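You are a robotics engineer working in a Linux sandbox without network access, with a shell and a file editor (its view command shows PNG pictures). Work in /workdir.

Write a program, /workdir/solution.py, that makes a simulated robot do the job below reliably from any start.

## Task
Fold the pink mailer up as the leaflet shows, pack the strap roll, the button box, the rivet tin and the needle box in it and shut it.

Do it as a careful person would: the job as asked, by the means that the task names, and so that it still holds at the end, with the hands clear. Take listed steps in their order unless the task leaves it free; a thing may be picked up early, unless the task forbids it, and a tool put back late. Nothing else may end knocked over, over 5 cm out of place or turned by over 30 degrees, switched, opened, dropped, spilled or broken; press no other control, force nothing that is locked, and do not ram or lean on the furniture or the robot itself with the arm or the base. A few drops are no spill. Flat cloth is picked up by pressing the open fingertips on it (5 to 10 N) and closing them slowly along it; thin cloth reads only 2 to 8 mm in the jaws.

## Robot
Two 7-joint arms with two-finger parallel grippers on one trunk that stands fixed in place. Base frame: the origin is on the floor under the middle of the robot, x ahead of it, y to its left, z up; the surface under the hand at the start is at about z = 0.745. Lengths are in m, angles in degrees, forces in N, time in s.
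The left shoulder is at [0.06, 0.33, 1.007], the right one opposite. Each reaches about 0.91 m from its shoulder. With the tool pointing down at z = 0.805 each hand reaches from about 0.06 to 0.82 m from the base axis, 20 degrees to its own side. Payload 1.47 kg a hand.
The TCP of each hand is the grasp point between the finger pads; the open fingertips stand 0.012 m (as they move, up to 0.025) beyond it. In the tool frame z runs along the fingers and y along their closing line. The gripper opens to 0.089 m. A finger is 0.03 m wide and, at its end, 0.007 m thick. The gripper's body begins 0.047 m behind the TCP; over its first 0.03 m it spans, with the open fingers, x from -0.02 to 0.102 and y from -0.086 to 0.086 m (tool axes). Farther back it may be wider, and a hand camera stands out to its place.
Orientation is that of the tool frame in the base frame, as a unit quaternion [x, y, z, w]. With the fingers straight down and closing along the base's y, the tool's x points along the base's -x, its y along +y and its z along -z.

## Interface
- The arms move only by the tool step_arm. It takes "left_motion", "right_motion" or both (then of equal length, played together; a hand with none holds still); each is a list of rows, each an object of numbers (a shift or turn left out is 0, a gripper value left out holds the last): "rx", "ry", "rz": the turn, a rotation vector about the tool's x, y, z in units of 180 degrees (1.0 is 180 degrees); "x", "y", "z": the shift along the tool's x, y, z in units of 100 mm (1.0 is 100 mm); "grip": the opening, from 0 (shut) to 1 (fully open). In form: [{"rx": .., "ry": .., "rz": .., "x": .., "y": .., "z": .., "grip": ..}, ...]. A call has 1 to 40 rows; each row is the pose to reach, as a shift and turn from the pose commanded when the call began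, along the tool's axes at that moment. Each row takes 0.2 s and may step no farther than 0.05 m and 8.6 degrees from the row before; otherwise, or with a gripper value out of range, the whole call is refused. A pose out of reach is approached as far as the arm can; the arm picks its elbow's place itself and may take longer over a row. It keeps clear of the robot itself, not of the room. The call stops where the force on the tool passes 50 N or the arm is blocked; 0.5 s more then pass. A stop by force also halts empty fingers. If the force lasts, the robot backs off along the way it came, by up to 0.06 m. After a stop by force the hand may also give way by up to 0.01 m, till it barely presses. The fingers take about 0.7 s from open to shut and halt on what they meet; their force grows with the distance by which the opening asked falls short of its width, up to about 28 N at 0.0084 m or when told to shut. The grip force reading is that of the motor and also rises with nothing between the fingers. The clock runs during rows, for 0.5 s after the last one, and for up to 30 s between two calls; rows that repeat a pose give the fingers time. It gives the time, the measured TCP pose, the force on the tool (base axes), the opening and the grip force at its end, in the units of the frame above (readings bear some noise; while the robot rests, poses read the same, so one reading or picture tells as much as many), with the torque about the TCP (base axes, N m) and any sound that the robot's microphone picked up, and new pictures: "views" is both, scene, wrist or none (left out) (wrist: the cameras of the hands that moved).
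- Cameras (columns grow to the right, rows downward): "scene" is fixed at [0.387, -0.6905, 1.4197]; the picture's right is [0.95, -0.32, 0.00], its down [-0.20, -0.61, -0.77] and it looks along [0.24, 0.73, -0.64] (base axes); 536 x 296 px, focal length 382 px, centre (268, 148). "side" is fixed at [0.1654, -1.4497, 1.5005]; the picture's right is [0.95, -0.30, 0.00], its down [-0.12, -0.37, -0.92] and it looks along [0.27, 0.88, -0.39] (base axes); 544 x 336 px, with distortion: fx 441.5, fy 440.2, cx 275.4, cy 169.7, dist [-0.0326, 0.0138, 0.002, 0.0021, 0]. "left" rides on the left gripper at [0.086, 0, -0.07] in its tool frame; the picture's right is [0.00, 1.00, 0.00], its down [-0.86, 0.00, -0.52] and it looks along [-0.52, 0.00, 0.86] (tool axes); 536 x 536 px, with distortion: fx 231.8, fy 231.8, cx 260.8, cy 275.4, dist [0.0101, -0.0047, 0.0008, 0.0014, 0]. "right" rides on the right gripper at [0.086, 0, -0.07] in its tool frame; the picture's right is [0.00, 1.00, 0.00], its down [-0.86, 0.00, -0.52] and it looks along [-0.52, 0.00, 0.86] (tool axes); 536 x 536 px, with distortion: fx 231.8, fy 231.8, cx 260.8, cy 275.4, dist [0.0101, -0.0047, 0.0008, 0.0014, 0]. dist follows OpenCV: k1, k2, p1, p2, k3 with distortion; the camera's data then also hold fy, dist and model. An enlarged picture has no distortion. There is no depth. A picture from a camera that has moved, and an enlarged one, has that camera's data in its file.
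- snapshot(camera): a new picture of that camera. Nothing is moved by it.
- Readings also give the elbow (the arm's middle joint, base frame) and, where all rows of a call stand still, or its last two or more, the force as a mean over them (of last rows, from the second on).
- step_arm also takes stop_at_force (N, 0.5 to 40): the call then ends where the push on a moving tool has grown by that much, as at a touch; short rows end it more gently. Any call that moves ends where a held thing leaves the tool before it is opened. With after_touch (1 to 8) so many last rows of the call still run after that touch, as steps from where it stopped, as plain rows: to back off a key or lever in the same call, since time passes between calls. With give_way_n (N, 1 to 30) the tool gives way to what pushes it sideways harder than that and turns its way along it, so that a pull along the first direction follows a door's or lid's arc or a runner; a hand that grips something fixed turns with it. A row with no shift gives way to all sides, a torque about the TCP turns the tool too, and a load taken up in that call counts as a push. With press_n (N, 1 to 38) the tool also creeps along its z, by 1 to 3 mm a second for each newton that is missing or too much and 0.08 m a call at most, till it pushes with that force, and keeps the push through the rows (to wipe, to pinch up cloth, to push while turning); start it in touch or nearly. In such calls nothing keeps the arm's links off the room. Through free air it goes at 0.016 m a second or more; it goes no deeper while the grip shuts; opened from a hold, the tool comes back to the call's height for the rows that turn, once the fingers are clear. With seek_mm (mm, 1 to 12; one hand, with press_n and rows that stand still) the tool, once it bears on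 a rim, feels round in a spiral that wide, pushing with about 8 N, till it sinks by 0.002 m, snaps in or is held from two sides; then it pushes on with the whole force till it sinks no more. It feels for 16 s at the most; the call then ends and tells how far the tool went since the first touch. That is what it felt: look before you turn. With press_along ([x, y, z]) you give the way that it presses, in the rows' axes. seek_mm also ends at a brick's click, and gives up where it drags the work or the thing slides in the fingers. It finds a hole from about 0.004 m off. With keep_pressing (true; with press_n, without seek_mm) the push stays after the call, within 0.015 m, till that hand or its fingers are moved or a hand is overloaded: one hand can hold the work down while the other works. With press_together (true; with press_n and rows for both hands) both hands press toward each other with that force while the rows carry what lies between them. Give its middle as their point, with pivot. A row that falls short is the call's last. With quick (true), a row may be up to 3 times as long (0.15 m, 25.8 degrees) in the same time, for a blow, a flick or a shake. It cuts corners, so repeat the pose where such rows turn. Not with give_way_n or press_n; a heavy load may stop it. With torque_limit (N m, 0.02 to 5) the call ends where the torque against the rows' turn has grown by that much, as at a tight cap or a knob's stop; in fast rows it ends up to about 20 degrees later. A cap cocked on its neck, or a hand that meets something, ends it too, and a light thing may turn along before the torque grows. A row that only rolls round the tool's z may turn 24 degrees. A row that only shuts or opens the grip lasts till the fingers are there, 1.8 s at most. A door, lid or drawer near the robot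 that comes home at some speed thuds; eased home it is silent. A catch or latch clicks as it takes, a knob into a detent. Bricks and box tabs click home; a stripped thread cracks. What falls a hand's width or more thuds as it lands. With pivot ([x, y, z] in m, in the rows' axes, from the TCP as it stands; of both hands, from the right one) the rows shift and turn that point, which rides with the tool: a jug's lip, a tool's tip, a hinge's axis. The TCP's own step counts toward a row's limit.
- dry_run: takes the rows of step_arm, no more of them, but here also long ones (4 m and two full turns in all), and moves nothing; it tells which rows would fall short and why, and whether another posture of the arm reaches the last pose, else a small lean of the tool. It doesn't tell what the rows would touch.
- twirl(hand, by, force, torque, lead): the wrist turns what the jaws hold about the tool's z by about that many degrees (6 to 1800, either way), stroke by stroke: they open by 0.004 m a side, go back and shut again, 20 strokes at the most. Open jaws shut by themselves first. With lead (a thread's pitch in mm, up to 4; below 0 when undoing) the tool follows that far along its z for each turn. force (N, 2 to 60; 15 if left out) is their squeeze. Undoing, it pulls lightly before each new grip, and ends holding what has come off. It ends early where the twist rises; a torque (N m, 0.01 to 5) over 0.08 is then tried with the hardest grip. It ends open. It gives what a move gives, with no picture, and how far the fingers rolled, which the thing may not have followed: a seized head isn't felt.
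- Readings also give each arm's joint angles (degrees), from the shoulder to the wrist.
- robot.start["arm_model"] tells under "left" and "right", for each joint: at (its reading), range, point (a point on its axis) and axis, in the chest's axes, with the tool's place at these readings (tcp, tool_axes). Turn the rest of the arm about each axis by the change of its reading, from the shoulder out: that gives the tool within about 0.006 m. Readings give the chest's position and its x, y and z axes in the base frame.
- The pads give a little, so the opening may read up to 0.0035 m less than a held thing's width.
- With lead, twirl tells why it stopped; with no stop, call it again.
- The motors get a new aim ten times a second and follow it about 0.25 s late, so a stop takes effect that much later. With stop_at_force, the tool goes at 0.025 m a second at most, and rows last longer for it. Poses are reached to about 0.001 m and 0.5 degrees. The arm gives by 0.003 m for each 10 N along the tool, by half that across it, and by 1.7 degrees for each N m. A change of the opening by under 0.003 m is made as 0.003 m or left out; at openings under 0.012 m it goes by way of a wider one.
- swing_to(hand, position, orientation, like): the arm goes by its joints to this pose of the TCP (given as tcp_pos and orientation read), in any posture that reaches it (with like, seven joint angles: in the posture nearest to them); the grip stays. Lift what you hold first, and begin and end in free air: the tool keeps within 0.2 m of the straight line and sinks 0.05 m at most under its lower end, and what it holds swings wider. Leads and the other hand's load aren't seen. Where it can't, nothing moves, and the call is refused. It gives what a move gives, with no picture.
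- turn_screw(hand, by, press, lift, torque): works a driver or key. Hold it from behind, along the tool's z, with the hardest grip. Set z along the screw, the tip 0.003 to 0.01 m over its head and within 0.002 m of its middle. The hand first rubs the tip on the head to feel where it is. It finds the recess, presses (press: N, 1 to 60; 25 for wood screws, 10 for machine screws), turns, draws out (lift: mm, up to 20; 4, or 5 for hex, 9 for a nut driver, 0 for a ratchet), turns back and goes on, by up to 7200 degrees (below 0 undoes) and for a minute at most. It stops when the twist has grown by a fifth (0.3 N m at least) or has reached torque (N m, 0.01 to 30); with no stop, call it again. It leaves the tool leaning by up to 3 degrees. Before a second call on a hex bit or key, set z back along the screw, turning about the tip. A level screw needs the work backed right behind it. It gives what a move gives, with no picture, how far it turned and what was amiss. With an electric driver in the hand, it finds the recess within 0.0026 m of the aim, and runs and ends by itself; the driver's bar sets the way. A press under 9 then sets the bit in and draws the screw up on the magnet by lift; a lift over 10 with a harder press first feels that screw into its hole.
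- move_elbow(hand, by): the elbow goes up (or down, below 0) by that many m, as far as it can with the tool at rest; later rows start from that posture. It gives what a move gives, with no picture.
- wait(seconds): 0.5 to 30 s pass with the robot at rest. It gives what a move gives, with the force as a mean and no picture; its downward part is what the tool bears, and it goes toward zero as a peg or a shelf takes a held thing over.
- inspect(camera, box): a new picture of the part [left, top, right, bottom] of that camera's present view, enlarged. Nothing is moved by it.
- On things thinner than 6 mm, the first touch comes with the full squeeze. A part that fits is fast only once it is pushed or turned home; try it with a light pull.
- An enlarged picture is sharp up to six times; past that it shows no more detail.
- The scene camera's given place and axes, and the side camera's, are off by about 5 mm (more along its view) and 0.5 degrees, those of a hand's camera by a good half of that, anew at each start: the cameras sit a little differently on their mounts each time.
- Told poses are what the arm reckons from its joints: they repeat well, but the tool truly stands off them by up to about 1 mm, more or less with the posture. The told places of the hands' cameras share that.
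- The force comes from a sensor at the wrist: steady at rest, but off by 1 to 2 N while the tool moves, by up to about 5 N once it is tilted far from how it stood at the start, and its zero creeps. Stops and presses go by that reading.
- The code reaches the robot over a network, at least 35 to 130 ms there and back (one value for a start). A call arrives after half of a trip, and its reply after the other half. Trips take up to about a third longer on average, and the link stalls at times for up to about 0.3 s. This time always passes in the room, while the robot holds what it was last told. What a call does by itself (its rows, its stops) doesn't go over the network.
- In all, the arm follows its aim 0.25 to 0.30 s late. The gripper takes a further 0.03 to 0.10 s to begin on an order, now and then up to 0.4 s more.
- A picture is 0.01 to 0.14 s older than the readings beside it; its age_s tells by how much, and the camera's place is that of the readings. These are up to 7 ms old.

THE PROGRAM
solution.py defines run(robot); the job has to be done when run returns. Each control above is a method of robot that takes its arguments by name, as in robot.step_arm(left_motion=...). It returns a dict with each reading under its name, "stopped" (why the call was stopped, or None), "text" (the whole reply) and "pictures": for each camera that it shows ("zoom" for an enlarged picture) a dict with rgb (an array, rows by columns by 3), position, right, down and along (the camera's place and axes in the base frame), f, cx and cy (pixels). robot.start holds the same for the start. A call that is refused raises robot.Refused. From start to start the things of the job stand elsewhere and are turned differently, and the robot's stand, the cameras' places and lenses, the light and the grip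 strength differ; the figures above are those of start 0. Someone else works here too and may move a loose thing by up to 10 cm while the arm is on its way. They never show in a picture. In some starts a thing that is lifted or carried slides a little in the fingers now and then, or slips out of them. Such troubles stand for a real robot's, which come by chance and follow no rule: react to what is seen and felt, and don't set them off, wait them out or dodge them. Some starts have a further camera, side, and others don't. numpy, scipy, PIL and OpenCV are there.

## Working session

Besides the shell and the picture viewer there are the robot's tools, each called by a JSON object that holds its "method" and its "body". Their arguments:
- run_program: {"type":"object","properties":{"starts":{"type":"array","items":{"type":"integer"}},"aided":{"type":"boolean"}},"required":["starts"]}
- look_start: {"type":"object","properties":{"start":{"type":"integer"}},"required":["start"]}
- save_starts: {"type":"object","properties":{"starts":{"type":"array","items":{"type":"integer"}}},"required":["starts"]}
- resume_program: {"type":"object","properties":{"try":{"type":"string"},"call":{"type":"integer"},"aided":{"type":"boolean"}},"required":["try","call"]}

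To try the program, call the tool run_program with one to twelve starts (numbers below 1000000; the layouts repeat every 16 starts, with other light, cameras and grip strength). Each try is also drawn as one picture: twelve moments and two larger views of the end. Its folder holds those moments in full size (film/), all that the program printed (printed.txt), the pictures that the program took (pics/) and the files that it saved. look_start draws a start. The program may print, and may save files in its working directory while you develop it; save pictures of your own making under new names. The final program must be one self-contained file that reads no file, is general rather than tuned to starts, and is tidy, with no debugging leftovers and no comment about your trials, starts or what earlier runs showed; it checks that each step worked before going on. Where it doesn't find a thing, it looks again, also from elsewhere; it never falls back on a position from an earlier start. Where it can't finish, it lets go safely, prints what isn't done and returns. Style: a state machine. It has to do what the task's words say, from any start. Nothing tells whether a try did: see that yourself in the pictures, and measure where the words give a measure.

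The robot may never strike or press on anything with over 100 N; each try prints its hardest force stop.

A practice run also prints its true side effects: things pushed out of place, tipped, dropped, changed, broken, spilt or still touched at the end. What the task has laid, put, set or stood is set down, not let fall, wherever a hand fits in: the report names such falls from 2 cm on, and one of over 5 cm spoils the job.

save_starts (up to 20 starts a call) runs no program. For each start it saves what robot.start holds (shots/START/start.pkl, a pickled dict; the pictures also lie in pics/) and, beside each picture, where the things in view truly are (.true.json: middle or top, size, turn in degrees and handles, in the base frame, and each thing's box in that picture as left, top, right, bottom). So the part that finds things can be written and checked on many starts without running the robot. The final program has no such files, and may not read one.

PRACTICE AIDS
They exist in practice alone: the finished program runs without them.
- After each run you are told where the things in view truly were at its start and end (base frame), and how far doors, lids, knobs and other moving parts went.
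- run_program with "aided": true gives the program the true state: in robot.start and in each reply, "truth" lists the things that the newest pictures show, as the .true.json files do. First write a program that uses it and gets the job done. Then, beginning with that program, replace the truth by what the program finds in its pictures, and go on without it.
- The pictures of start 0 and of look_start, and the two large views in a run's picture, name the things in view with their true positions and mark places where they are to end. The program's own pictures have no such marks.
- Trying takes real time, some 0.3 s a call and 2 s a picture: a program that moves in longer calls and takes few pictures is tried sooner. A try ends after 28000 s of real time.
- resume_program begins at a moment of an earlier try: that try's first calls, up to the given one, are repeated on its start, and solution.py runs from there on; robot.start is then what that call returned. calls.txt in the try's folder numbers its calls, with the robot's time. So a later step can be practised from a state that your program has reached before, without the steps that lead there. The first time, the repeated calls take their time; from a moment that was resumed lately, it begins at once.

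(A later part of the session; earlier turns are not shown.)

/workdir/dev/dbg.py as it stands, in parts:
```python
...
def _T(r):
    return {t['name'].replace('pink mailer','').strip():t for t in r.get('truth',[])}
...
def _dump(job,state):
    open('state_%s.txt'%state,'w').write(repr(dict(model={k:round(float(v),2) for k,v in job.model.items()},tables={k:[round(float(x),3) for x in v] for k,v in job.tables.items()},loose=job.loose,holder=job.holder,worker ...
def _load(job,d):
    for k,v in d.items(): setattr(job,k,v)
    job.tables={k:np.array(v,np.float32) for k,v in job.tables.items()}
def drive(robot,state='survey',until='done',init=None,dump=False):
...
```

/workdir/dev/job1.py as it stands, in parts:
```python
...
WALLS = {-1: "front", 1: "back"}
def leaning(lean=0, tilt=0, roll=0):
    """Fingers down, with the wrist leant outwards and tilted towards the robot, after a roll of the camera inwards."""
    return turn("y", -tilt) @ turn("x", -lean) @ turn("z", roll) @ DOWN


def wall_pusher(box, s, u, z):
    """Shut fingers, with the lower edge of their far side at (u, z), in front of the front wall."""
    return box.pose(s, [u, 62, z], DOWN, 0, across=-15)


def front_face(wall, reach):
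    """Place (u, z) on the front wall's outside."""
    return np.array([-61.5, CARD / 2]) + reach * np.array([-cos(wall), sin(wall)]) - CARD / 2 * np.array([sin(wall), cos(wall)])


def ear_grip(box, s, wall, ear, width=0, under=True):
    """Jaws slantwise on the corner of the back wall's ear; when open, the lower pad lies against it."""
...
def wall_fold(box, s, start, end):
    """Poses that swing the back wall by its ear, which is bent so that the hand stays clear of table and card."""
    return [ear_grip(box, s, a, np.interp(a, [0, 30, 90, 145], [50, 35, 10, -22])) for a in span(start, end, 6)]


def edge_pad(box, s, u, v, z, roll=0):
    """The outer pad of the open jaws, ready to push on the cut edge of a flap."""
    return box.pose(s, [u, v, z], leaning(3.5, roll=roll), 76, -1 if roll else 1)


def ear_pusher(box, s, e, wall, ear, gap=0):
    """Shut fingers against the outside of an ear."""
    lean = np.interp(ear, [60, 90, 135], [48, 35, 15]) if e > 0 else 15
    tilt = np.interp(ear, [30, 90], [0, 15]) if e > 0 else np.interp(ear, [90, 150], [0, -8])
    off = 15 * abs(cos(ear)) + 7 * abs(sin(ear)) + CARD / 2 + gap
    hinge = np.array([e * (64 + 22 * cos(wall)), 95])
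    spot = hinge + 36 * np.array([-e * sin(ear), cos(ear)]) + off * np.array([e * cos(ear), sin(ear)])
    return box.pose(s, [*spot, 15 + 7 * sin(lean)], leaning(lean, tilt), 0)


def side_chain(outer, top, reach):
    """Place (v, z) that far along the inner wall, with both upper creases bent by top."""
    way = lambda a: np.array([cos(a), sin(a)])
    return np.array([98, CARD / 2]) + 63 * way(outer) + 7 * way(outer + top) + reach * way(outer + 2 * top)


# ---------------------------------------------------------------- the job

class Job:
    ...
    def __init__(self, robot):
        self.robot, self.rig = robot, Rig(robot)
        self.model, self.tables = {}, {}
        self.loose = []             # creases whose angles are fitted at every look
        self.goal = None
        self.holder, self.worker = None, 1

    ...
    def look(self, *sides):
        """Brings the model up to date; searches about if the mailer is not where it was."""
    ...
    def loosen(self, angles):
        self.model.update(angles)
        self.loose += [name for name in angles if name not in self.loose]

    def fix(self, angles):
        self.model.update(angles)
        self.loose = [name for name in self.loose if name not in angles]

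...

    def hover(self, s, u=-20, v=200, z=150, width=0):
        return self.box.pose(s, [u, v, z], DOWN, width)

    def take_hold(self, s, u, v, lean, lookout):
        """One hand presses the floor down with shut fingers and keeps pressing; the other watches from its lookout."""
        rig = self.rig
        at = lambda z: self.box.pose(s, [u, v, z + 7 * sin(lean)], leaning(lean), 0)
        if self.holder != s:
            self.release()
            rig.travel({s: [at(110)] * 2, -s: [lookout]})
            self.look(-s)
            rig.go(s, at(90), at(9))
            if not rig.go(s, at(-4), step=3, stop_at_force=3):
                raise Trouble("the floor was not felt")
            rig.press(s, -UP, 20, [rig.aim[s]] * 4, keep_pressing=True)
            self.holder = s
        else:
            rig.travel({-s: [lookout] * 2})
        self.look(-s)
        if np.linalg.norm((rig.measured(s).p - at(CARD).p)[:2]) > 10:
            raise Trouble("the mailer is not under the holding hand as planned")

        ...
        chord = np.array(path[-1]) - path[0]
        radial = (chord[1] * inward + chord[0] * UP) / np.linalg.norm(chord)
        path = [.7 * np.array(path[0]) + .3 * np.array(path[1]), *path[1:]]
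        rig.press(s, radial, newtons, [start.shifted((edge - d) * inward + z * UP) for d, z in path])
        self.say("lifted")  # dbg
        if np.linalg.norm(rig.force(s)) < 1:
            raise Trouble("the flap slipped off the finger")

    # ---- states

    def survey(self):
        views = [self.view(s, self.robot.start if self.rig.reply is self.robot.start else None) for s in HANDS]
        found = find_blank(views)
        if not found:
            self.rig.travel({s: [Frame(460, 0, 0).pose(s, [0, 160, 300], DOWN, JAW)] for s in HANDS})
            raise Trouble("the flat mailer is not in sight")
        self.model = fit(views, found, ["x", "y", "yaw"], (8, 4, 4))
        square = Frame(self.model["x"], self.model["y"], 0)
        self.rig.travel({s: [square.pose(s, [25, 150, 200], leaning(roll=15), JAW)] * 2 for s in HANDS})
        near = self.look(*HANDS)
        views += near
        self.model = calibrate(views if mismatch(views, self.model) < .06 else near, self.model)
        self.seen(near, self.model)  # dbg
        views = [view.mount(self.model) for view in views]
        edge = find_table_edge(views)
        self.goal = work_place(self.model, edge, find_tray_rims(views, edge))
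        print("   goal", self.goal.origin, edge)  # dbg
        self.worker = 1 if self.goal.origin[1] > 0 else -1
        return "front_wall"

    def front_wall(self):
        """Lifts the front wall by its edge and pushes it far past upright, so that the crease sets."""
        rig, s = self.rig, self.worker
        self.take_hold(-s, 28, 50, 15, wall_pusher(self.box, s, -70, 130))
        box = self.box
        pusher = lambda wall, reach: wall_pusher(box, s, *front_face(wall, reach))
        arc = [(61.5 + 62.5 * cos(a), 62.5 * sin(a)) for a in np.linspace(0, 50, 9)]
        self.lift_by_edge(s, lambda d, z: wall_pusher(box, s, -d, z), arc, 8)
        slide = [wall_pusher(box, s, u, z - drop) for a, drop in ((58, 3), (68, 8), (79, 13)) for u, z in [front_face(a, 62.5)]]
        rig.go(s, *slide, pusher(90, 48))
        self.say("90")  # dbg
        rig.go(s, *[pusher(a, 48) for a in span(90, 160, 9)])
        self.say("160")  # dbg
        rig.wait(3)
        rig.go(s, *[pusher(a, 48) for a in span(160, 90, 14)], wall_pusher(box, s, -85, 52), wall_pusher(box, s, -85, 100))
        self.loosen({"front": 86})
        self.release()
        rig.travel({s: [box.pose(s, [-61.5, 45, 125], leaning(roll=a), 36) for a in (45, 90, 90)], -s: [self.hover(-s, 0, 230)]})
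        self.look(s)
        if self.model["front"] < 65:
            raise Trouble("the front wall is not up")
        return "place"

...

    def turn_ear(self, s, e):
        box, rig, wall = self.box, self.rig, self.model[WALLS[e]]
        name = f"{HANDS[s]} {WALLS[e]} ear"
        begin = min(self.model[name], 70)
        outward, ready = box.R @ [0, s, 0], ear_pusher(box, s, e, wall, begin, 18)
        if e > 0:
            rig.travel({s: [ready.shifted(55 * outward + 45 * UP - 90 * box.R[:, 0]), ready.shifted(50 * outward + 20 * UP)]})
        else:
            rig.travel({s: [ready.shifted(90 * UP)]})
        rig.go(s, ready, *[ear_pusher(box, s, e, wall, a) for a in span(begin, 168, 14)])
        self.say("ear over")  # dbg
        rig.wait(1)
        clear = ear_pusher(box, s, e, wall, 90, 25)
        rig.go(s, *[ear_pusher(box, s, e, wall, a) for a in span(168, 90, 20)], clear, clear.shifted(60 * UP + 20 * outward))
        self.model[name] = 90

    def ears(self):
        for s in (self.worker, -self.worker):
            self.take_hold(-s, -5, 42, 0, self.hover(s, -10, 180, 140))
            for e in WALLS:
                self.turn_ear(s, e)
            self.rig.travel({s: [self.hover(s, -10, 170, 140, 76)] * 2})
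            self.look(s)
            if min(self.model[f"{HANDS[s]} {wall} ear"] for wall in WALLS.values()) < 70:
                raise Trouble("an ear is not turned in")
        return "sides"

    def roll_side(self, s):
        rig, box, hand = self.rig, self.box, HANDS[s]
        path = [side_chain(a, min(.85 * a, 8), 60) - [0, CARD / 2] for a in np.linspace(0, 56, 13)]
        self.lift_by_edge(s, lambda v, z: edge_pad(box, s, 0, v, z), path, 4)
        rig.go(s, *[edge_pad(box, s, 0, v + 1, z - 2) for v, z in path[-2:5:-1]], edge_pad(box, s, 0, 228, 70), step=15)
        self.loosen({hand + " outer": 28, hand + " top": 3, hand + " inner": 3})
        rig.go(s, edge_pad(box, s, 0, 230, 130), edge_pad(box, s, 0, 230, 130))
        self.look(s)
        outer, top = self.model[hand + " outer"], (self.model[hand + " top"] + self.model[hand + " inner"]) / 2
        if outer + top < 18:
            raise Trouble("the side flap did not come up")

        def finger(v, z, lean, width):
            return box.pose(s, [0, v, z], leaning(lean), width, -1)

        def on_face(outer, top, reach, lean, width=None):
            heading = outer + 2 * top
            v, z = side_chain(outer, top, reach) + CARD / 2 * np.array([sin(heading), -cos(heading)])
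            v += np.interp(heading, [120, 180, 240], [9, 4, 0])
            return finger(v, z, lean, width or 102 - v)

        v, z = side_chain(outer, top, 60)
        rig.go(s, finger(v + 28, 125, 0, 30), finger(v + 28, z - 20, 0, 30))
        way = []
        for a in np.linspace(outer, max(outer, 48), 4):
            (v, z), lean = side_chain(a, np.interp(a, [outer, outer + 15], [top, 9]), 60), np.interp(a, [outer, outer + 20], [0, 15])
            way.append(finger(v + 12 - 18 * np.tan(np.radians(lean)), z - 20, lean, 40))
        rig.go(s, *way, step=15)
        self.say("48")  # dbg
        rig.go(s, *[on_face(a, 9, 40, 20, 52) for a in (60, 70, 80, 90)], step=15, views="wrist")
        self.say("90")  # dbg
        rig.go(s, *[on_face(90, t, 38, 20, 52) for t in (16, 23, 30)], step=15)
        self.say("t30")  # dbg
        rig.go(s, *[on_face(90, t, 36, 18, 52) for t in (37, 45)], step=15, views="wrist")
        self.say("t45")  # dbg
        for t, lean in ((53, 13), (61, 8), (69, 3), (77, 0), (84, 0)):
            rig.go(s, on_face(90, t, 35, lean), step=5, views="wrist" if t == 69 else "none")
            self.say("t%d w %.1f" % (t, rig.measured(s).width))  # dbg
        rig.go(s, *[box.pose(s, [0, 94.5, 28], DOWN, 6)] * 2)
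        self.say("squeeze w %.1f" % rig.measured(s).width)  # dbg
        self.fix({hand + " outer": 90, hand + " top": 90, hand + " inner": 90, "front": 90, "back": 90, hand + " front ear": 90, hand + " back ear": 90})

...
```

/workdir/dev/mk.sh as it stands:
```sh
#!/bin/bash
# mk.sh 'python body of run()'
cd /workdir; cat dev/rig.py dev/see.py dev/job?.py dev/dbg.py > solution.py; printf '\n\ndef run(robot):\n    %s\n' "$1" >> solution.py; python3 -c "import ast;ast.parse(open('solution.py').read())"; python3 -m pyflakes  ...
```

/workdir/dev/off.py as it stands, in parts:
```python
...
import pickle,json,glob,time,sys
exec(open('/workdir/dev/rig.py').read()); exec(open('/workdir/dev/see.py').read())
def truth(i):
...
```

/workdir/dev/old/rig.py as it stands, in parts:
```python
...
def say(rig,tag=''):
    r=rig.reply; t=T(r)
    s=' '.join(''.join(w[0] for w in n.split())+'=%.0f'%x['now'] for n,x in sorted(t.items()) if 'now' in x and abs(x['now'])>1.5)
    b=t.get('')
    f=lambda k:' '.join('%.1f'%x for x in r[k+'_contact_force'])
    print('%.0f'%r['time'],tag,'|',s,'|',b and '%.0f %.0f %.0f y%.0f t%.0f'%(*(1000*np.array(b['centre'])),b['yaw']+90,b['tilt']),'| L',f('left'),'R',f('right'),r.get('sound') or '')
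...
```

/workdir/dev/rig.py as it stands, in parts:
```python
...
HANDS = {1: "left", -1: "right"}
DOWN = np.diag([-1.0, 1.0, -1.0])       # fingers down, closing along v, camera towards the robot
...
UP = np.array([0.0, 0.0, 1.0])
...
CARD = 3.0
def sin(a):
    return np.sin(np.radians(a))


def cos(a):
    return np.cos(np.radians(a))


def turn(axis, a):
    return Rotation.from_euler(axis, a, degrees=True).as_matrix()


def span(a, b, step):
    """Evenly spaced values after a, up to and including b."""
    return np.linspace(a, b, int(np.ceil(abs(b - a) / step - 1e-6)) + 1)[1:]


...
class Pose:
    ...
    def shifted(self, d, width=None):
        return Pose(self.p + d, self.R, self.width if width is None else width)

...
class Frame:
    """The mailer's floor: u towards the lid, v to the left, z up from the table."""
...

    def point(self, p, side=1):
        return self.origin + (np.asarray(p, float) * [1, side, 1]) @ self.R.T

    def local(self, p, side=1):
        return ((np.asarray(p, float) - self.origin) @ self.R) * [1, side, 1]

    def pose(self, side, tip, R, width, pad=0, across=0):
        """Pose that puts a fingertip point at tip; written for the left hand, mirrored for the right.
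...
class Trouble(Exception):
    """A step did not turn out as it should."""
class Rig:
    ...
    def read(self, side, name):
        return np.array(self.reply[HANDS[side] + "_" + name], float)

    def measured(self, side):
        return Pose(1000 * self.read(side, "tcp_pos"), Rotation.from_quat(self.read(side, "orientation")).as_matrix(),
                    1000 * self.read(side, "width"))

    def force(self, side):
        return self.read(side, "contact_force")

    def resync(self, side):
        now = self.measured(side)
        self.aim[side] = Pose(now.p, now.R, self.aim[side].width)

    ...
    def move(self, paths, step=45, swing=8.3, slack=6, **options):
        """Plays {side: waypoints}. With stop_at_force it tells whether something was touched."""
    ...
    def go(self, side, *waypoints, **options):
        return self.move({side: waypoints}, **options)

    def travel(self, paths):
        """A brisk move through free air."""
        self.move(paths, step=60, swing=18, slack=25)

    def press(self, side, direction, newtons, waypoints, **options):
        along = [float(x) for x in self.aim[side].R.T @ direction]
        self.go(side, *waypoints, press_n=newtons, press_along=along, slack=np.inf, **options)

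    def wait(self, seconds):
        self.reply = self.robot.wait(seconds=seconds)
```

{"method": "run_program", "body": {"starts": [10], "aided": true}}

```text
start 10: the program ran to its end; ended at 55 s after 43 calls; force stops 0; side effects: order box is still touched; picture: runs/023_start10/film.png
truly, at the start (base frame, m): pink mailer middle [0.395, 0.012, 0.746], turned -97.0 degrees; strap roll middle [0.51, 0.338, 0.76], turned -92.0 degrees; pink mailer inside top [0.399, 0.011, 0.748], turned -97.0 degrees; button box middle [0.421, 0.345, 0.759], turned -97.0 degrees; rivet tin middle [0.495, -0.32, 0.759], turned -92.0 degrees; needle box middle [0.406, -0.312, 0.758], turned -97.0 degrees; pink mailer right inner wall middle [0.37, -0.186, 0.746], turned to 0.0 degrees (shut 90.0, open 0.0); pink mailer right wall top middle [0.374, -0.152, 0.746], turned to 0.0 degrees (shut 90.0, open 0.0); pink mailer right back ear middle [0.47, -0.121, 0.746], turned to 0.0 degrees (shut 90.0, open 0.0); pink mailer right outer wall middle [0.378, -0.117, 0.746], turned to 0.0 degrees (shut 90.0, open 0.0); notions tray middle [0.45, -0.316, 0.75], turned -95.0 degrees; pink mailer right lid wing middle [0.565, -0.121, 0.746], turned to 0.0 degrees (shut 90.0, open 0.0); pink mailer right front ear middle [0.288, -0.098, 0.746], turned to -0.0 degrees (shut 90.0, open 0.0); pink mailer left outer wall middle [0.412, 0.141, 0.746], turned to 0.0 degrees (shut 90.0, open 0.0); pink mailer left front ear middle [0.32, 0.145, 0.746], turned to -0.0 degrees (shut 90.0, open 0.0); pink mailer back wall middle [0.487, 0.0, 0.746], turned to -0.0 degrees (shut 90.0, open 0.0)
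truly, at the end (base frame, m): pink mailer middle [0.403, 0.015, 0.746], turned -100.0 degrees; strap roll middle [0.51, 0.338, 0.76], turned -92.0 degrees; pink mailer inside top [0.407, 0.014, 0.748], turned -100.0 degrees; button box middle [0.421, 0.345, 0.759], turned -97.0 degrees; rivet tin middle [0.495, -0.32, 0.759], turned -92.0 degrees; needle box middle [0.406, -0.312, 0.758], turned -97.0 degrees; pink mailer back wall middle [0.495, -0.001, 0.746], turned to 0.0 degrees (shut 90.0, open 0.0); pink mailer right back ear middle [0.473, -0.121, 0.747], turned to 0.0 degrees (shut 90.0, open 0.0); pink mailer right outer wall middle [0.381, -0.114, 0.747], turned to 0.1 degrees (shut 90.0, open 0.0); pink mailer front wall middle [0.311, 0.03, 0.746], turned to -0.0 degrees (shut 90.0, open 0.0); pink mailer right wall top middle [0.375, -0.148, 0.747], turned to -0.0 degrees (shut 90.0, open 0.0); pink mailer lid middle [0.585, -0.016, 0.747], turned to -0.0 degrees (shut 90.0, open 0.0); pink mailer right lid wing middle [0.567, -0.125, 0.747], turned to 0.0 degrees (shut 90.0, open 0.0); pink mailer left front ear middle [0.333, 0.151, 0.747], turned to 0.0 degrees (shut 90.0, open 0.0); pink mailer left back ear middle [0.514, 0.12, 0.747], turned to 0.0 degrees (shut 90.0, open 0.0); pink mailer right front ear middle [0.292, -0.091, 0.747], turned to 0.0 degrees (shut 90.0, open 0.0)
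truly, parts that move: pink mailer right inner wall turns from 90 (shut) to 0 (open) degrees: 0 at the start, 0 to 0 on the way, 0 at the end; pink mailer right wall top turns from 90 (shut) to 0 (open) degrees: 0 at the start, 0 to 0 on the way, -0 at the end; pink mailer right back ear turns from 90 (shut) to 0 (open) degrees: 0 at the start, 0 to 0 on the way, 0 at the end; pink mailer right outer wall turns from 90 (shut) to 0 (open) degrees: 0 at the start, 0 to 0.1 on the way, 0.1 at the end; pink mailer right lid wing turns from 90 (shut) to 0 (open) degrees: 0 at the start, 0 to 0 on the way, 0 at the end; pink mailer right front ear turns from 90 (shut) to 0 (open) degrees: -0 at the start, -0 to -0 on the way, 0 at the end; pink mailer left outer wall turns from 90 (shut) to 0 (open) degrees: 0 at the start, 0 to 0 on the way, 0 at the end; pink mailer left front ear turns from 90 (shut) to 0 (open) degrees: -0 at the start, -0 to -0 on the way, 0 at the end
== survey 0.0
2 SEEN 392.4 10.9 y-7.5  mis 0.00 |  | 395 12 746 y-7 t0 | L 0.0 0.4 0.4 R 0.2 0.0 -0.1 
2 SEEN 394.4 11.8 y-7.5  mis 0.00 |  | 395 12 746 y-7 t0 | L 0.0 0.4 0.4 R 0.2 0.0 -0.1 
   goal [440.        14.773228 745.      ] 249.0
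13 SEEN 394.3 12.2 y-7.6  mis 0.00 |  | 395 12 746 y-7 t0 | L 0.4 0.0 0.0 R -7.1 -6.6 25.1 
side touch True [-8.  -0.9  0.6] [0.3 0.  0.3] [ 0.1  1.  -0. ]
   [3.  0.7 0.7] [-7.7  1.3  4.2] -0.0
   [3.4 1.  0.7] [-6.3  0.9  1.4] 0.0
   [4.  1.4 1.9] [-6.3  1.3 -0.4] 0.9
   [4.7 1.8 3.7] [-6.3  1.7 -1.3] 2.5
   [5.2 1.5 6.1] [-6.1  2.3 -0.9] 4.3
   [10.5 -0.3 12.8] [0.2 0.  0. ] 0.4
26 SEEN 398.7 12.8 y-8.5 f=1 mis 0.00 |  | 400 13 746 y-8 t0 | L 0.6 0.3 0.0 R -1.8 -3.5 25.0 
outer touch True [-7.7 -0.3  0.6] [0.6 0.7 0.4] [-1.   0.2  0. ]
   [ 2.8 -0.1  0.7] [-7.  -0.2  3.2] 0.0
   [3.  0.2 0.8] [-6.  -0.2  0.7] 0.1
   [3.7 1.1 2.3] [-6.8  0.5 -0.6] 1.4
   [3.4 1.1 3.9] [-6.6  1.5 -0.8] 2.7
   [4.3 1.5 6.5] [-6.6  1.4 -0.9] 5.1
   [ 5.1  1.8 10.4] [-5.7  1.5 -1.6] 8.9
   [10.1 -0.1 19.3] [-0.1  0.2 -0.1] -0.0
41 SEEN 400.5 13.1 y-9.2 f=-1 mis 0.00 |  | 402 14 746 y-9 t0 | L 0.4 0.3 0.0 R 0.5 -2.8 23.6 
pad touch True [-6.  -0.4  0.8] [ 0.4 -0.   0.4] [-1.   0.2 -0.1]
   [ 2.   0.5 -0.1] [-6.3 -0.6  1.7] -0.0
   [2.3 0.7 0.1] [-7.4 -0.3  0.1] 0.1
   [2.4 1.2 1.1] [-6.9 -0.1 -0.5] 1.1
   [2.9 1.4 3.2] [-7.5 -0.1 -0.6] 3.0
   [3.2 1.6 6. ] [-7.6  0.7 -1.3] 5.4
   [4.  1.7 9.7] [-7.3  0.6 -1.3] 8.9
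   [ 8.7 -0.  18.6] [0.5 0.2 0.1] -0.0
55 SEEN 401.7 13.5 y-9.9 f=-3 mis 0.00 |  | 403 15 746 y-10 t0 | L 0.2 -0.2 0.2 R 1.3 -2.1 24.6
```

```bash
cd /workdir; cat > dev/exp1.py <<'EOF'
def exp(robot):
    job=drive(robot,until='front_wall'); rig=job.rig; s=job.worker
    box=job.box
    H=lambda z: box.pose(-s,[45,22,z+7*sin(25)],leaning(25,roll=170),0)
    rig.travel({-s:[box.pose(-s,[45,150,170],leaning(roll=a),0) for a in(60,120,170)]+[H(110)], s:[box.pose(s,[-110,120,150],DOWN,0)]})
    rig.go(-s,H(90),H(9)); rig.go(-s,H(-4),step=3,stop_at_force=3); rig.press(-s,-UP,30,[rig.aim[-s]]*4,keep_pressing=True)
    job.look(s)
    for name,N in (('side',4.5),('pad',12)):
        box=job.box
        if name=='pad':
            F=lambda d,z: box.pose(s,[-d,35,z],leaning(tilt=3.5,roll=90),76,1); inward=box.R[:,0]
            path=[(61.5+62.5*cos(a),62.5*sin(a)) for a in np.linspace(0,48,13)]; keys=['front wall']
        else:
            F=lambda d,z: edge_pad(box,s,0,d,z); inward=-s*box.R[:,1]
            path=[side_chain(a, min(.85 * a, 8), 60) - [0, CARD / 2] for a in np.linspace(0,36,13)]; keys=[HANDS[s]+k for k in(' outer wall',' wall top',' inner wall')]
        e=path[0][0]
        rig.travel({s:[F(e+7,70)]})
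        rig.go(s,F(e+7,6)); t=rig.go(s,F(e+7,-3),step=2,stop_at_force=2)
        print(name,'touch',t,((rig.aim[s].p-F(e,0).p)@box.R).round(1),(rig.force(s)@box.R).round(1))
        rig.press(s,inward,N,[rig.aim[s].shifted(.2*UP)]*9)
        for k in range(0,13):
            if k:
                d=np.array(path[k])-path[k-1]; D=-d[0]*inward+d[1]*UP; r=(d[1]*inward+d[0]*UP)/np.linalg.norm(d)
                rig.press(s,r,N,[rig.aim[s].shifted(D/2),rig.aim[s].shifted(D)])
            T=_T(rig.reply)
            print('  ',((rig.aim[s].p-F(e,0).p)@box.R).round(1),(rig.force(s)@box.R).round(1),[T.get(k,{}).get('now') for k in keys])
            if np.linalg.norm(rig.force(s))<.8: break
        rig.go(s,rig.aim[s].shifted(-45*inward),rig.aim[s].shifted(-45*inward+50*UP))
        job.say()
        if name=='side':
            job.loosen({HANDS[s]+' outer':10,HANDS[s]+' top':3}); rig.travel({s:[box.pose(s,[-110,120,150],DOWN,0)]}); job.look(s)
EOF
cat dev/rig.py dev/see.py dev/job1.py dev/dbg.py dev/exp1.py > solution.py; printf '\n\ndef run(robot):\n    exp(robot)\n' >> solution.py
```

```text
(no output)
```

{"method": "run_program", "body": {"starts": [10], "aided": true}}

```text
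start 10: the program crashed; ended at 40 s after 28 calls; force stops 1, the hardest at 50 N; side effects: order box is still touched; picture: runs/024_start10/film.png
truly, at the start (base frame, m): pink mailer middle [0.395, 0.012, 0.746], turned -97.0 degrees; strap roll middle [0.51, 0.338, 0.76], turned -92.0 degrees; pink mailer inside top [0.399, 0.011, 0.748], turned -97.0 degrees; button box middle [0.421, 0.345, 0.759], turned -97.0 degrees; rivet tin middle [0.495, -0.32, 0.759], turned -92.0 degrees; needle box middle [0.406, -0.312, 0.758], turned -97.0 degrees; pink mailer right inner wall middle [0.37, -0.186, 0.746], turned to 0.0 degrees (shut 90.0, open 0.0); pink mailer right wall top middle [0.374, -0.152, 0.746], turned to 0.0 degrees (shut 90.0, open 0.0); pink mailer right back ear middle [0.47, -0.121, 0.746], turned to 0.0 degrees (shut 90.0, open 0.0); pink mailer right outer wall middle [0.378, -0.117, 0.746], turned to 0.0 degrees (shut 90.0, open 0.0); notions tray middle [0.45, -0.316, 0.75], turned -95.0 degrees; pink mailer right lid wing middle [0.565, -0.121, 0.746], turned to 0.0 degrees (shut 90.0, open 0.0); pink mailer right front ear middle [0.288, -0.098, 0.746], turned to -0.0 degrees (shut 90.0, open 0.0); pink mailer left outer wall middle [0.412, 0.141, 0.746], turned to 0.0 degrees (shut 90.0, open 0.0); pink mailer left front ear middle [0.32, 0.145, 0.746], turned to -0.0 degrees (shut 90.0, open 0.0); pink mailer back wall middle [0.487, 0.0, 0.746], turned to -0.0 degrees (shut 90.0, open 0.0)
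truly, at the end (base frame, m): pink mailer middle [0.403, 0.014, 0.746], turned -99.0 degrees; strap roll middle [0.51, 0.338, 0.76], turned -92.0 degrees; pink mailer inside top [0.407, 0.013, 0.748], turned -99.0 degrees; button box middle [0.421, 0.345, 0.759], turned -97.0 degrees; rivet tin middle [0.495, -0.32, 0.759], turned -92.0 degrees; needle box middle [0.406, -0.312, 0.758], turned -97.0 degrees; pink mailer front wall middle [0.312, 0.028, 0.747], turned to 0.8 degrees (shut 90.0, open 0.0); pink mailer back wall middle [0.496, 0.0, 0.747], turned to 0.0 degrees (shut 90.0, open 0.0); pink mailer left front ear middle [0.331, 0.149, 0.747], turned to 0.0 degrees (shut 90.0, open 0.0); pink mailer right back ear middle [0.476, -0.121, 0.747], turned to 0.1 degrees (shut 90.0, open 0.0); pink mailer right outer wall middle [0.384, -0.115, 0.747], turned to 0.1 degrees (shut 90.0, open 0.0); pink mailer left outer wall middle [0.423, 0.142, 0.747], turned to 0.0 degrees (shut 90.0, open 0.0); pink mailer right wall top middle [0.379, -0.149, 0.747], turned to -0.0 degrees (shut 90.0, open 0.0); pink mailer lid middle [0.586, -0.014, 0.747], turned to -0.0 degrees (shut 90.0, open 0.0); pink mailer right front ear middle [0.294, -0.093, 0.747], turned to 0.0 degrees (shut 90.0, open 0.0); pink mailer left wall top middle [0.428, 0.177, 0.747], turned to 0.1 degrees (shut 90.0, open 0.0)
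truly, parts that move: pink mailer right inner wall turns from 90 (shut) to 0 (open) degrees: 0 at the start, 0 to 0 on the way, 0 at the end; pink mailer right wall top turns from 90 (shut) to 0 (open) degrees: 0 at the start, 0 to 0 on the way, -0 at the end; pink mailer right back ear turns from 90 (shut) to 0 (open) degrees: 0 at the start, 0 to 0.1 on the way, 0.1 at the end; pink mailer right outer wall turns from 90 (shut) to 0 (open) degrees: 0 at the start, 0 to 0.1 on the way, 0.1 at the end; pink mailer right lid wing turns from 90 (shut) to 0 (open) degrees: 0 at the start, 0 to 0 on the way, 0 at the end; pink mailer right front ear turns from 90 (shut) to 0 (open) degrees: -0 at the start, -0 to -0 on the way, 0 at the end; pink mailer left outer wall turns from 90 (shut) to 0 (open) degrees: 0 at the start, 0 to 12.8 on the way, 0 at the end; pink mailer left front ear turns from 90 (shut) to 0 (open) degrees: -0 at the start, -0 to -0 on the way, 0 at the end
== survey 0.0
2 SEEN 392.5 10.9 y-7.5  mis 0.00 |  | 395 12 746 y-7 t0 | L 0.3 0.1 0.1 R 0.0 0.1 -0.1 
2 SEEN 394.7 11.6 y-7.4  mis 0.00 |  | 395 12 746 y-7 t0 | L 0.3 0.1 0.1 R 0.0 0.1 -0.1 
   goal [440.          14.63242021 745.        ] 249.0
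13 SEEN 394.6 12.9 y-7.5  mis 0.00 |  | 395 12 746 y-7 t0 | L 0.3 0.2 0.0 R -9.9 -6.8 31.1 
side touch True [-0.5  6.5  0.4] [-0.2 -0.1  1. ]
   [ 0.4 -0.5 -0.1] [0.4 4.5 0.3] [0.1, -0.0, -0.0]
   [ 0.4 -1.4 12.4] [0.7 4.  0.2] [2.8, 2.8, 2.6]
   [ 0.5 -4.  24.8] [-0.1  4.1  0.3] [5.4, 5.9, 5.5]
   [ 0.2 -7.8 37.2] [0.7 3.5 0.6] [8.0, 9.2, 8.6]
   [  0.3 -10.4  43.8] [0.2 3.3 0.6] [9.7, 10.6, 10.0]
   [  0.4 -13.1  49.4] [0.5 3.3 0.6] [11.4, 11.7, 11.0]
   [  0.3 -16.9  55.6] [-0.3  3.3  0.7] [12.8, 13.4, 12.6]
   [ -0.1 -22.2  61.5] [0.4 0.5 0.1] [0.8, 0.1, 0.3]
29  |  | 396 12 746 y-7 t0 | L 0.5 0.5 -0.1 R -7.7 -5.4 30.4 
30 SEEN 395.1 12.5 y-7.3 lo=2 lt=-1 mis 0.00 |  | 396 12 746 y-7 t0 | L 0.0 0.1 0.0 R -7.4 -5.6 29.9 
pad touch True [-6.8  0.2  0.7] [ 0.1 -0.1  0.2]
   [ 6.4  2.  -1. ] [-11.3   2.8   3.1] [-0.0]
   [6.9 2.5 2. ] [-9.6  2.6 -0.1] [2.2]
   SHORT stopped in row 2 (right hand): the force on the tool passed its limit at 50 N (the readings are from after the stop); the commanded pose is now the measured one
Traceback (most recent call last):
  File "solution.py", line 865, in run
    exp(robot)
    ~~~^^^^^^^
  File "solution.py", line 854, in exp
    rig.press(s,r,N,[rig.aim[s].shifted(D/2),rig.aim[s].shifted(D)])
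    ~~~~~~~~~^^^^^^^^^^^^^^^^^^^^^^^^^^^^^^^^^^^^^^^^^^^^^^^^^^^^^^^
  File "solution.py", line 172, in press
    self.go(side, *waypoints, press_n=newtons, press_along=along, slack=np.inf, **options)
    ~~~~~~~^^^^^^^^^^^^^^^^^^^^^^^^^^^^^^^^^^^^^^^^^^^^^^^^^^^^^^^^^^^^^^^^^^^^^^^^^^^^^^^
  File "solution.py", line 164, in go
    return self.move({side: waypoints}, **options)
           ~~~~~~~~~^^^^^^^^^^^^^^^^^^^^^^^^^^^^^^
  File "solution.py", line 151, in move
    raise Trouble("a hand ran into something")
<run_path>.Trouble: a hand ran into something
```

```bash
cd /workdir; ls runs/024_start10/film runs/024_start10/pics | head -40; tail -4 runs/024_start10/calls.txt; python3 - <<'EOF'
import cv2
im=cv2.imread('/workdir/runs/024_start10/film.png'); print(im.shape)
EOF
```

```text
runs/024_start10/film:
00_0s.png
01_8s.png
02_8s.png
03_14s.png
04_20s.png
05_20s.png
06_25s.png
07_25s.png
08_30s.png
09_38s.png
10_38s.png
11_40s.png

runs/024_start10/pics:
000_left.json
000_left.png
000_right.json
000_right.png
000_scene.json
000_scene.png
000_side.json
000_side.png
002_left.json
002_left.png
003_right.json
003_right.png
009_left.json
009_left.png
027_left.json
027_left.png
25 35.3 s step_arm
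26 37.7 s step_arm
27 38.7 s step_arm
28 39.9 s step_arm
(1000, 1280, 3)
```

View /workdir/runs/024_start10/film.png

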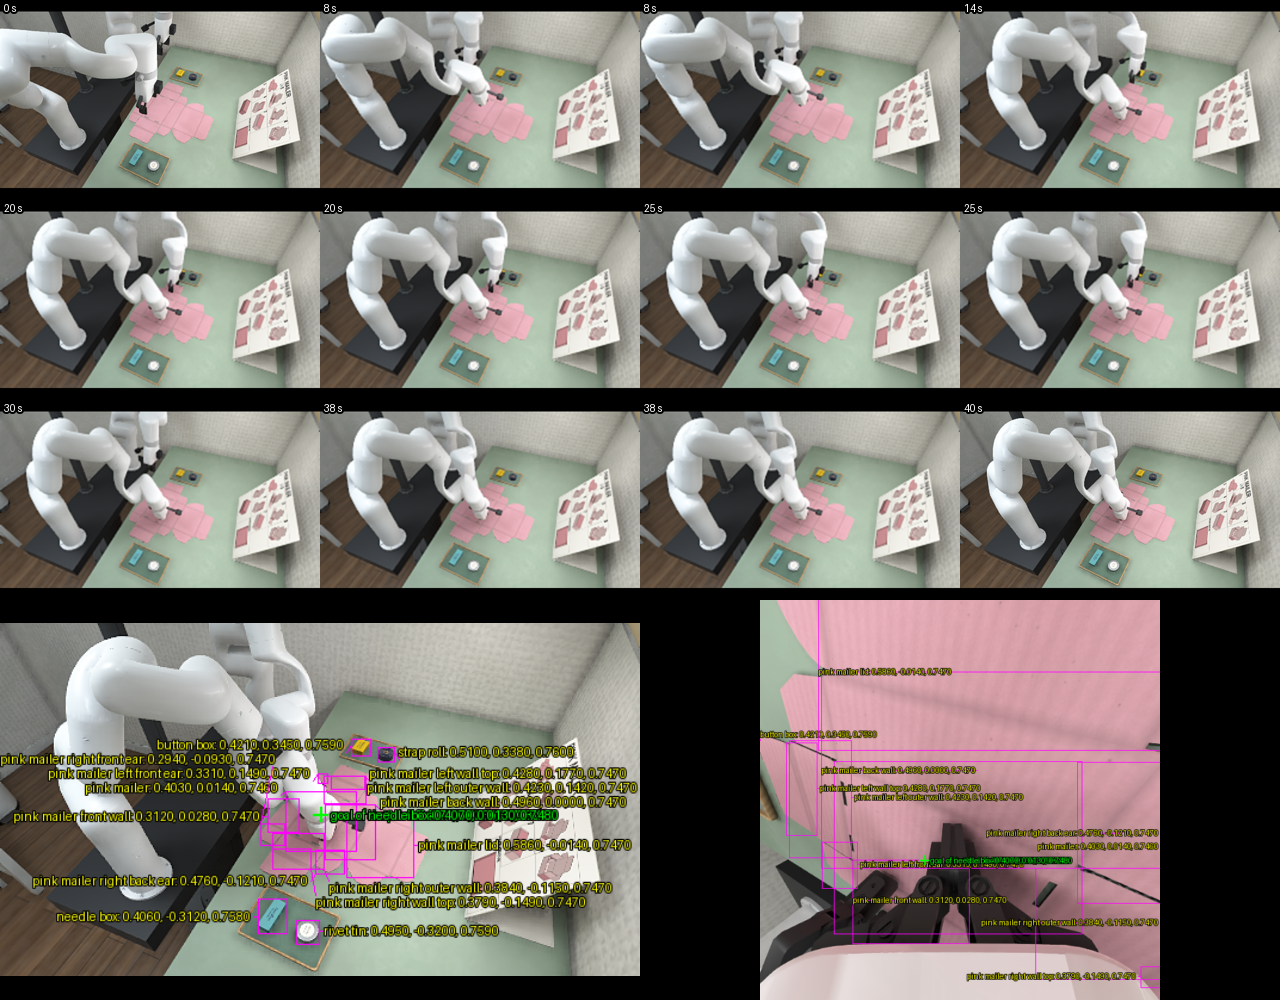

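```bash
cd /workdir; cp dev/job1.py dev/old/job1_a.py; python3 - <<'EOF'
import re
p='/workdir/dev/rig.py'; s=open(p).read()
s=s.replace('''    def point(self, p, side=1):''','''    def banked(self, side, angle):
        """The floor raised on that side by a turn about its other edge."""
        frame, edge = Frame(0, 0, self.yaw), np.array([0, -110.0 * side, 0])
        frame.R = self.R @ turn("x", side * angle)
        frame.origin = self.point(edge) - frame.R @ edge
        return frame

    def point(self, p, side=1):''')
open(p,'w').write(s)
p='/workdir/dev/job1.py'; s=open(p).read()
a=s.index('def wall_pusher'); b=s.index('def front_face')
s=s[:a]+'''def floor_presser(box, s, z):
    return box.pose(s, [42, 35, z + 3.5], leaning(30), 0)


def edge_lifter(box, s, wall, gap=0, rise=0):
    """The back of the shut fingers against the front wall's cut edge."""
    return box.pose(s, [-68.5 - 62.5 * cos(wall) - gap, 30, 62.5 * sin(wall) + rise], leaning(roll=90), 0)


def wall_pusher(box, s, u, z):
    """Shut fingers, with the lower edge of their far side at (u, z), in front of the front wall."""
    return box.pose(s, [u, 62, z], DOWN, 0, across=-15)


def wall_grip(box, s, wall=92, width=0, reach=35):
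    """Jaws from above on the front wall."""
    return box.pose(s, [-61.5 - reach * cos(wall), 45, CARD / 2 + reach * sin(wall)], leaning(25, 90 - wall, 90), width)


'''+s[b:]
a=s.index('def edge_pad'); b=s.index('def ear_pusher')
s=s[:a]+s[b:]
a=s.index('# ---------------------------------------------------------------- the job')
s=s[:a]+'''def side_finger(box, s, v, z, lean, width):
    """The end of the inner pad at (v, z)."""
    return box.pose(s, [0, v, z], leaning(lean), width, -1)


def side_scoop(box, s, edge, lean, depth, width=0):
    """The back of the inner finger under the side flap's edge, with its tip that much beyond it."""
    v, z = edge - depth * np.array([sin(lean), cos(lean)]) + (7 + depth / 8) * np.array([cos(lean), -sin(lean)])
    return side_finger(box, s, v, z, lean, width)


def side_roller(box, s, outer, top, reach, lean, width=None):
    """The inner fingertip on the outside of the inner wall."""
    heading = outer + 2 * top
    v, z = side_chain(outer, top, reach) + CARD / 2 * np.array([sin(heading), -cos(heading)])
    v += np.interp(heading, [120, 180, 240], [7, 4, 0])
    return side_finger(box, s, v, z, lean, width or 104 - v)


'''+s[a:]
a=s.index('    def take_hold'); b=s.index('    # ---- states')
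s=s[:a]+'''    def press_floor(self, s):
        """One hand presses the floor down with shut fingers and keeps pressing."""
        rig = self.rig
        rig.go(s, floor_presser(self.box, s, 90), floor_presser(self.box, s, 9))
        if not rig.go(s, floor_presser(self.box, s, -4), step=3, stop_at_force=3):
            raise Trouble("the floor was not felt")
        rig.press(s, -UP, 22, [rig.aim[s]] * 4, keep_pressing=True)

    def hold(self, s, lookout):
        """One hand pinches the front wall from above, while the other watches from its lookout."""
        rig = self.rig
        if self.holder == s:
            rig.travel({-s: [lookout] * 2})
        else:
            self.release()
            above = wall_grip(self.box, s, 88, 40, 110)
            rig.travel({s: [self.hover(s, -70, 200, 150, 40, 45), above, above], -s: [lookout]})
            self.look(-s)
            wall = self.model["front"]
            rig.go(s, wall_grip(self.box, s, wall, 40, 85), *[wall_grip(self.box, s, wall, width) for width in (40, 22, 12, 0, 0)])
            self.say("pinch %.1f" % rig.measured(s).width)  # dbg
            if not 1.5 < rig.measured(s).width < 5.5:
                raise Trouble("the front wall is not between the pads")
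            self.holder, self.held = s, self.box
            rig.go(s, wall_grip(self.held, s))
            self.model["front"] = 92
        self.look(-s)

    def release(self):
        s, self.holder = self.holder, None
        if s:
            self.rig.go(s, *[wall_grip(self.held, s, 88, width) for width in (0, 30, 30)], wall_grip(self.held, s, 88, 30, 110))
            self.model["front"] = 85

'''+s[b:]
s=s.replace('''    def hover(self, s, u=-20, v=200, z=150, width=0):
        return self.box.pose(s, [u, v, z], DOWN, width)''','''    def hover(self, s, u=-20, v=200, z=150, width=0, roll=0):
        return self.box.pose(s, [u, v, z], leaning(roll=roll), width)''')
s=s.replace('return "front_wall"','return "lift_front"').replace("self.holder, self.worker = None, 1","self.holder, self.held, self.worker = None, None, 1")
a=s.index('    def front_wall(self)'); b=s.index('    def turn_ear')
s=s[:a]+'''    def lift_front(self):
        """Presses a finger on the cut edge of the flat front wall and carries that edge up by friction."""
        rig, s = self.rig, -self.worker
        rig.travel({-s: [floor_presser(self.box, -s, 110)] * 2, s: [self.hover(s, -110, 110, 130, 0, 70)]})
        self.look(s)
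        self.press_floor(-s)
        self.look(s)
        box = self.box
        inward = box.R[:, 0]
        rig.go(s, edge_lifter(box, s, 0, 6, 50), edge_lifter(box, s, 0, 6, 6))
        touched = rig.go(s, edge_lifter(box, s, 0, 6, -3), step=2, stop_at_force=2)
        if rig.aim[s].p[2] > edge_lifter(box, s, 0, 0, 2.2).p[2]:
            raise Trouble("the finger did not reach the table beside the front wall")
        rig.press(s, inward, 10, [rig.aim[s].shifted(.2 * UP if touched else 2 * UP)] * 9)
        offset = rig.aim[s].p - edge_lifter(box, s, 0).p
        self.say("edge " + str((offset @ box.R).round(1)))  # dbg
        if -rig.force(s) @ inward < 5:
            raise Trouble("the front wall's edge was not felt")
        arc = [edge_lifter(box, s, a).shifted(offset) for a in (1.5, 4, 8, 12, 17, 22, 28, 34, 40, 46, 52)]
        rig.press(s, cos(20) * inward - sin(20) * UP, 10, arc)
        self.say("lifted")  # dbg
        rig.go(s, edge_lifter(box, s, 52, 45), self.hover(s, -110, 110, 130, 0, 20))
        self.loosen({"front": 20})
        self.look(s)
        if self.model["front"] < 10:
            raise Trouble("the front wall slipped off the finger")
        return "fold_front"

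    def fold_front(self):
        """Pushes the front wall far past upright, so that its crease sets."""
        rig, s, box, wall = self.rig, -self.worker, self.box, self.model["front"]
        edge = lambda a: np.array(front_face(a, 62.5))
        pusher = lambda a: wall_pusher(box, s, *front_face(a, 48))
        u, z = edge(wall)
        rig.go(s, wall_pusher(box, s, u - 8, z + 30), wall_pusher(box, s, u - 8, max(z - 14, 4)))
        rig.go(s, *[wall_pusher(box, s, *(edge(a) - [0, 14])) for a in span(max(wall, 18), 84, 9)], *map(pusher, span(84, 160, 9)))
        self.say("160")  # dbg
        rig.wait(3)
        rig.go(s, *map(pusher, span(160, 90, 14)), wall_pusher(box, s, -85, 52), wall_pusher(box, s, -85, 100))
        rig.resync(-s)
        rig.move({-s: [rig.aim[-s].shifted(110 * UP)], s: [self.hover(s, -70, 150, 130)]})
        self.model["front"] = 86
        self.look(s)
        if self.model["front"] < 65:
            raise Trouble("the front wall is not up")
        return "place"

    def place(self):
        """Draws the blank by its front wall to where it is to be folded."""
        s = -self.worker
        self.hold(s, self.hover(-s, 0, 190, 150))
        self.rig.move({s: [wall_grip(self.goal, s)], -s: [self.goal.pose(-s, [20, 230, 150], leaning(roll=90), 40)]}, step=20, swing=5)
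        self.held = self.goal
        self.model.update(x=self.goal.origin[0], y=self.goal.origin[1], yaw=self.goal.yaw)
        return "back_wall"

    def back_wall(self):
        """Takes a back ear in the jaws and folds the wall far past upright by it."""
        rig, s = self.rig, self.worker
        self.hold(-s, self.hover(s, 40, 170, 120, 40, 160))
        box, outward = self.box, self.box.R @ [0, s, 0]
        fork = ear_grip(box, s, 0, 50, 40)
        rig.move({s: [fork.shifted(55 * outward + 40 * UP), fork.shifted(52 * outward - 11 * UP)], -s: [wall_grip(self.held.banked(s, 5.5), -s)]})
        self.say("banked")  # dbg
        rig.go(s, fork.shifted(18 * outward - 11 * UP), step=12)
        rig.move({s: [fork.shifted(6 * outward), fork], -s: [wall_grip(self.held.banked(s, 3), -s), wall_grip(self.held, -s)]}, step=8)
        self.say("fork")  # dbg
        rig.go(s, *[ear_grip(box, s, 0, 50, width) for width in (30, 20, 13, 0, 0)])
        self.say("pinch %.1f" % rig.measured(s).width)  # dbg
        if not 1.5 < rig.measured(s).width < 5.5:
            raise Trouble("the ear is not between the pads")
        rig.go(s, *wall_fold(box, s, 0, 60))
        self.say("60 " + str(rig.read(s, "joint angles")))  # dbg
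        self.release()
        rig.travel({-s: [box.pose(-s, [-50, 290, 190], leaning(15, roll=45), 0)]})
        rig.go(s, *wall_fold(box, s, 60, 145), slack=12)
        self.say("over " + str(rig.read(s, "joint angles")))  # dbg
        rig.wait(5)
        upright = [ear_grip(box, s, a, np.interp(a, [88, 116, 145], [0, -2, -22])) for a in span(145, 88, 7)]
        rig.go(s, *upright, ear_grip(box, s, 88, 0, 30, under=False))
        rig.go(s, rig.aim[s].shifted(-70 * rig.aim[s].R[:, 2]))
        self.loosen({"back": 83, "lid": 0, **{f"{hand} {wall} ear": 0 for hand in HANDS.values() for wall in WALLS.values()}})
        self.say("off")  # dbg
        unroll = [self.hover(s, -55, 235, 175, 0, a) for a in (180, 120, 60, 0)]
        rig.travel({s: [rig.aim[s].shifted(70 * outward + 10 * UP), *unroll], -s: [self.hover(-s, -30, 170, 150)]})
        self.look(*HANDS)
        if self.model["back"] < 60:
            raise Trouble("the back wall is not up")
        return "ears"

'''+s[b:]
s=s.replace("self.take_hold(-s, -5, 42, 0, self.hover(s, -10, 180, 140))","self.hold(-s, self.hover(s, -10, 180, 140))")
s=s.replace("self.rig.travel({s: [self.hover(s, -10, 170, 140, 76)] * 2})","self.rig.travel({s: [self.hover(s, -10, 170, 140)] * 2})")
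a=s.index('    def roll_side')
s=s[:a]+'''    def roll_side(self, s):
        rig, box, hand = self.rig, self.box, HANDS[s]
        banked = self.held.banked(s, 6.5)
        edge = box.local(box.banked(s, 6.5).point([0, 228, 0], s), s)[1:]
        rig.move({s: [side_scoop(box, s, edge + [8, 30], 35, 0), side_scoop(box, s, edge + [8, 0], 35, 0)], -s: [wall_grip(banked, -s)]})
        self.say("banked")  # dbg
        rig.go(s, side_scoop(box, s, edge + [6, 0], 35, 27), side_scoop(box, s, edge, 35, 29), step=12)
        self.say("under")  # dbg
        under = lambda a: side_chain(a, 7, 60) + CARD / 2 * np.array([sin(a + 14), -cos(a + 14)])
        scoop = [side_scoop(box, s, under(a), np.interp(a, [20, 60], [35, 22]), 26, np.interp(a, [25, 60], [0, 52])) for a in span(10, 58, 6)]
        rig.move({s: scoop, -s: [wall_grip(self.held.banked(s, a), -s) for a in (5, 3.5, 2, 1, 0)]})
        self.say("58")  # dbg
        rig.go(s, *[side_roller(box, s, a, 8, 36, 20, 52) for a in (66, 74, 82, 90)], step=15, views="wrist")
        self.say("90")  # dbg
        rig.go(s, *[side_roller(box, s, 90, t, 36, 20, 52) for t in (16, 23, 30)], step=15)
        self.say("t30")  # dbg
        rig.go(s, *[side_roller(box, s, 90, t, 36, 18, 52) for t in (37, 45)], step=15, views="wrist")
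        self.say("t45")  # dbg
        for t, lean in ((53, 13), (61, 8), (69, 3), (77, 0), (84, 0)):
            rig.go(s, side_roller(box, s, 90, t, 35, lean), step=5, views="wrist" if t == 69 else "none")
            self.say("t%d w %.1f" % (t, rig.measured(s).width))  # dbg
        rig.go(s, *[box.pose(s, [0, 94.5, 28], DOWN, 6)] * 2)
        self.say("squeeze w %.1f" % rig.measured(s).width)  # dbg
        self.fix({hand + " outer": 90, hand + " top": 90, hand + " inner": 90, "back": 90, hand + " front ear": 90, hand + " back ear": 90})
        rig.go(s, box.pose(s, [0, 94.5, 28], DOWN, 40), box.pose(s, [0, 96, 100], DOWN, 40), self.hover(s, -10, 170, 140))
        self.say("open")  # dbg

    def sides(self):
        for s in (-self.worker, self.worker):
            self.hold(-s, self.hover(s, -10, 200, 140))
            self.roll_side(s)
            self.look(s)
        self.release()
        return "pack"
'''
open(p,'w').write(s)
p='/workdir/dev/dbg.py'; s=open(p).read()
s=s.replace("holder=job.holder,","holder=job.holder,held=job.held and [*map(float,job.held.origin[:2]),float(job.held.yaw)],")
s=s.replace("    job.tables={k:np","    job.held=job.held and Frame(*job.held)\n    job.tables={k:np")
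open(p,'w').write(s)
EOF
dev/mk.sh "drive(robot,until='ears')"
```

```text
(no output)
```

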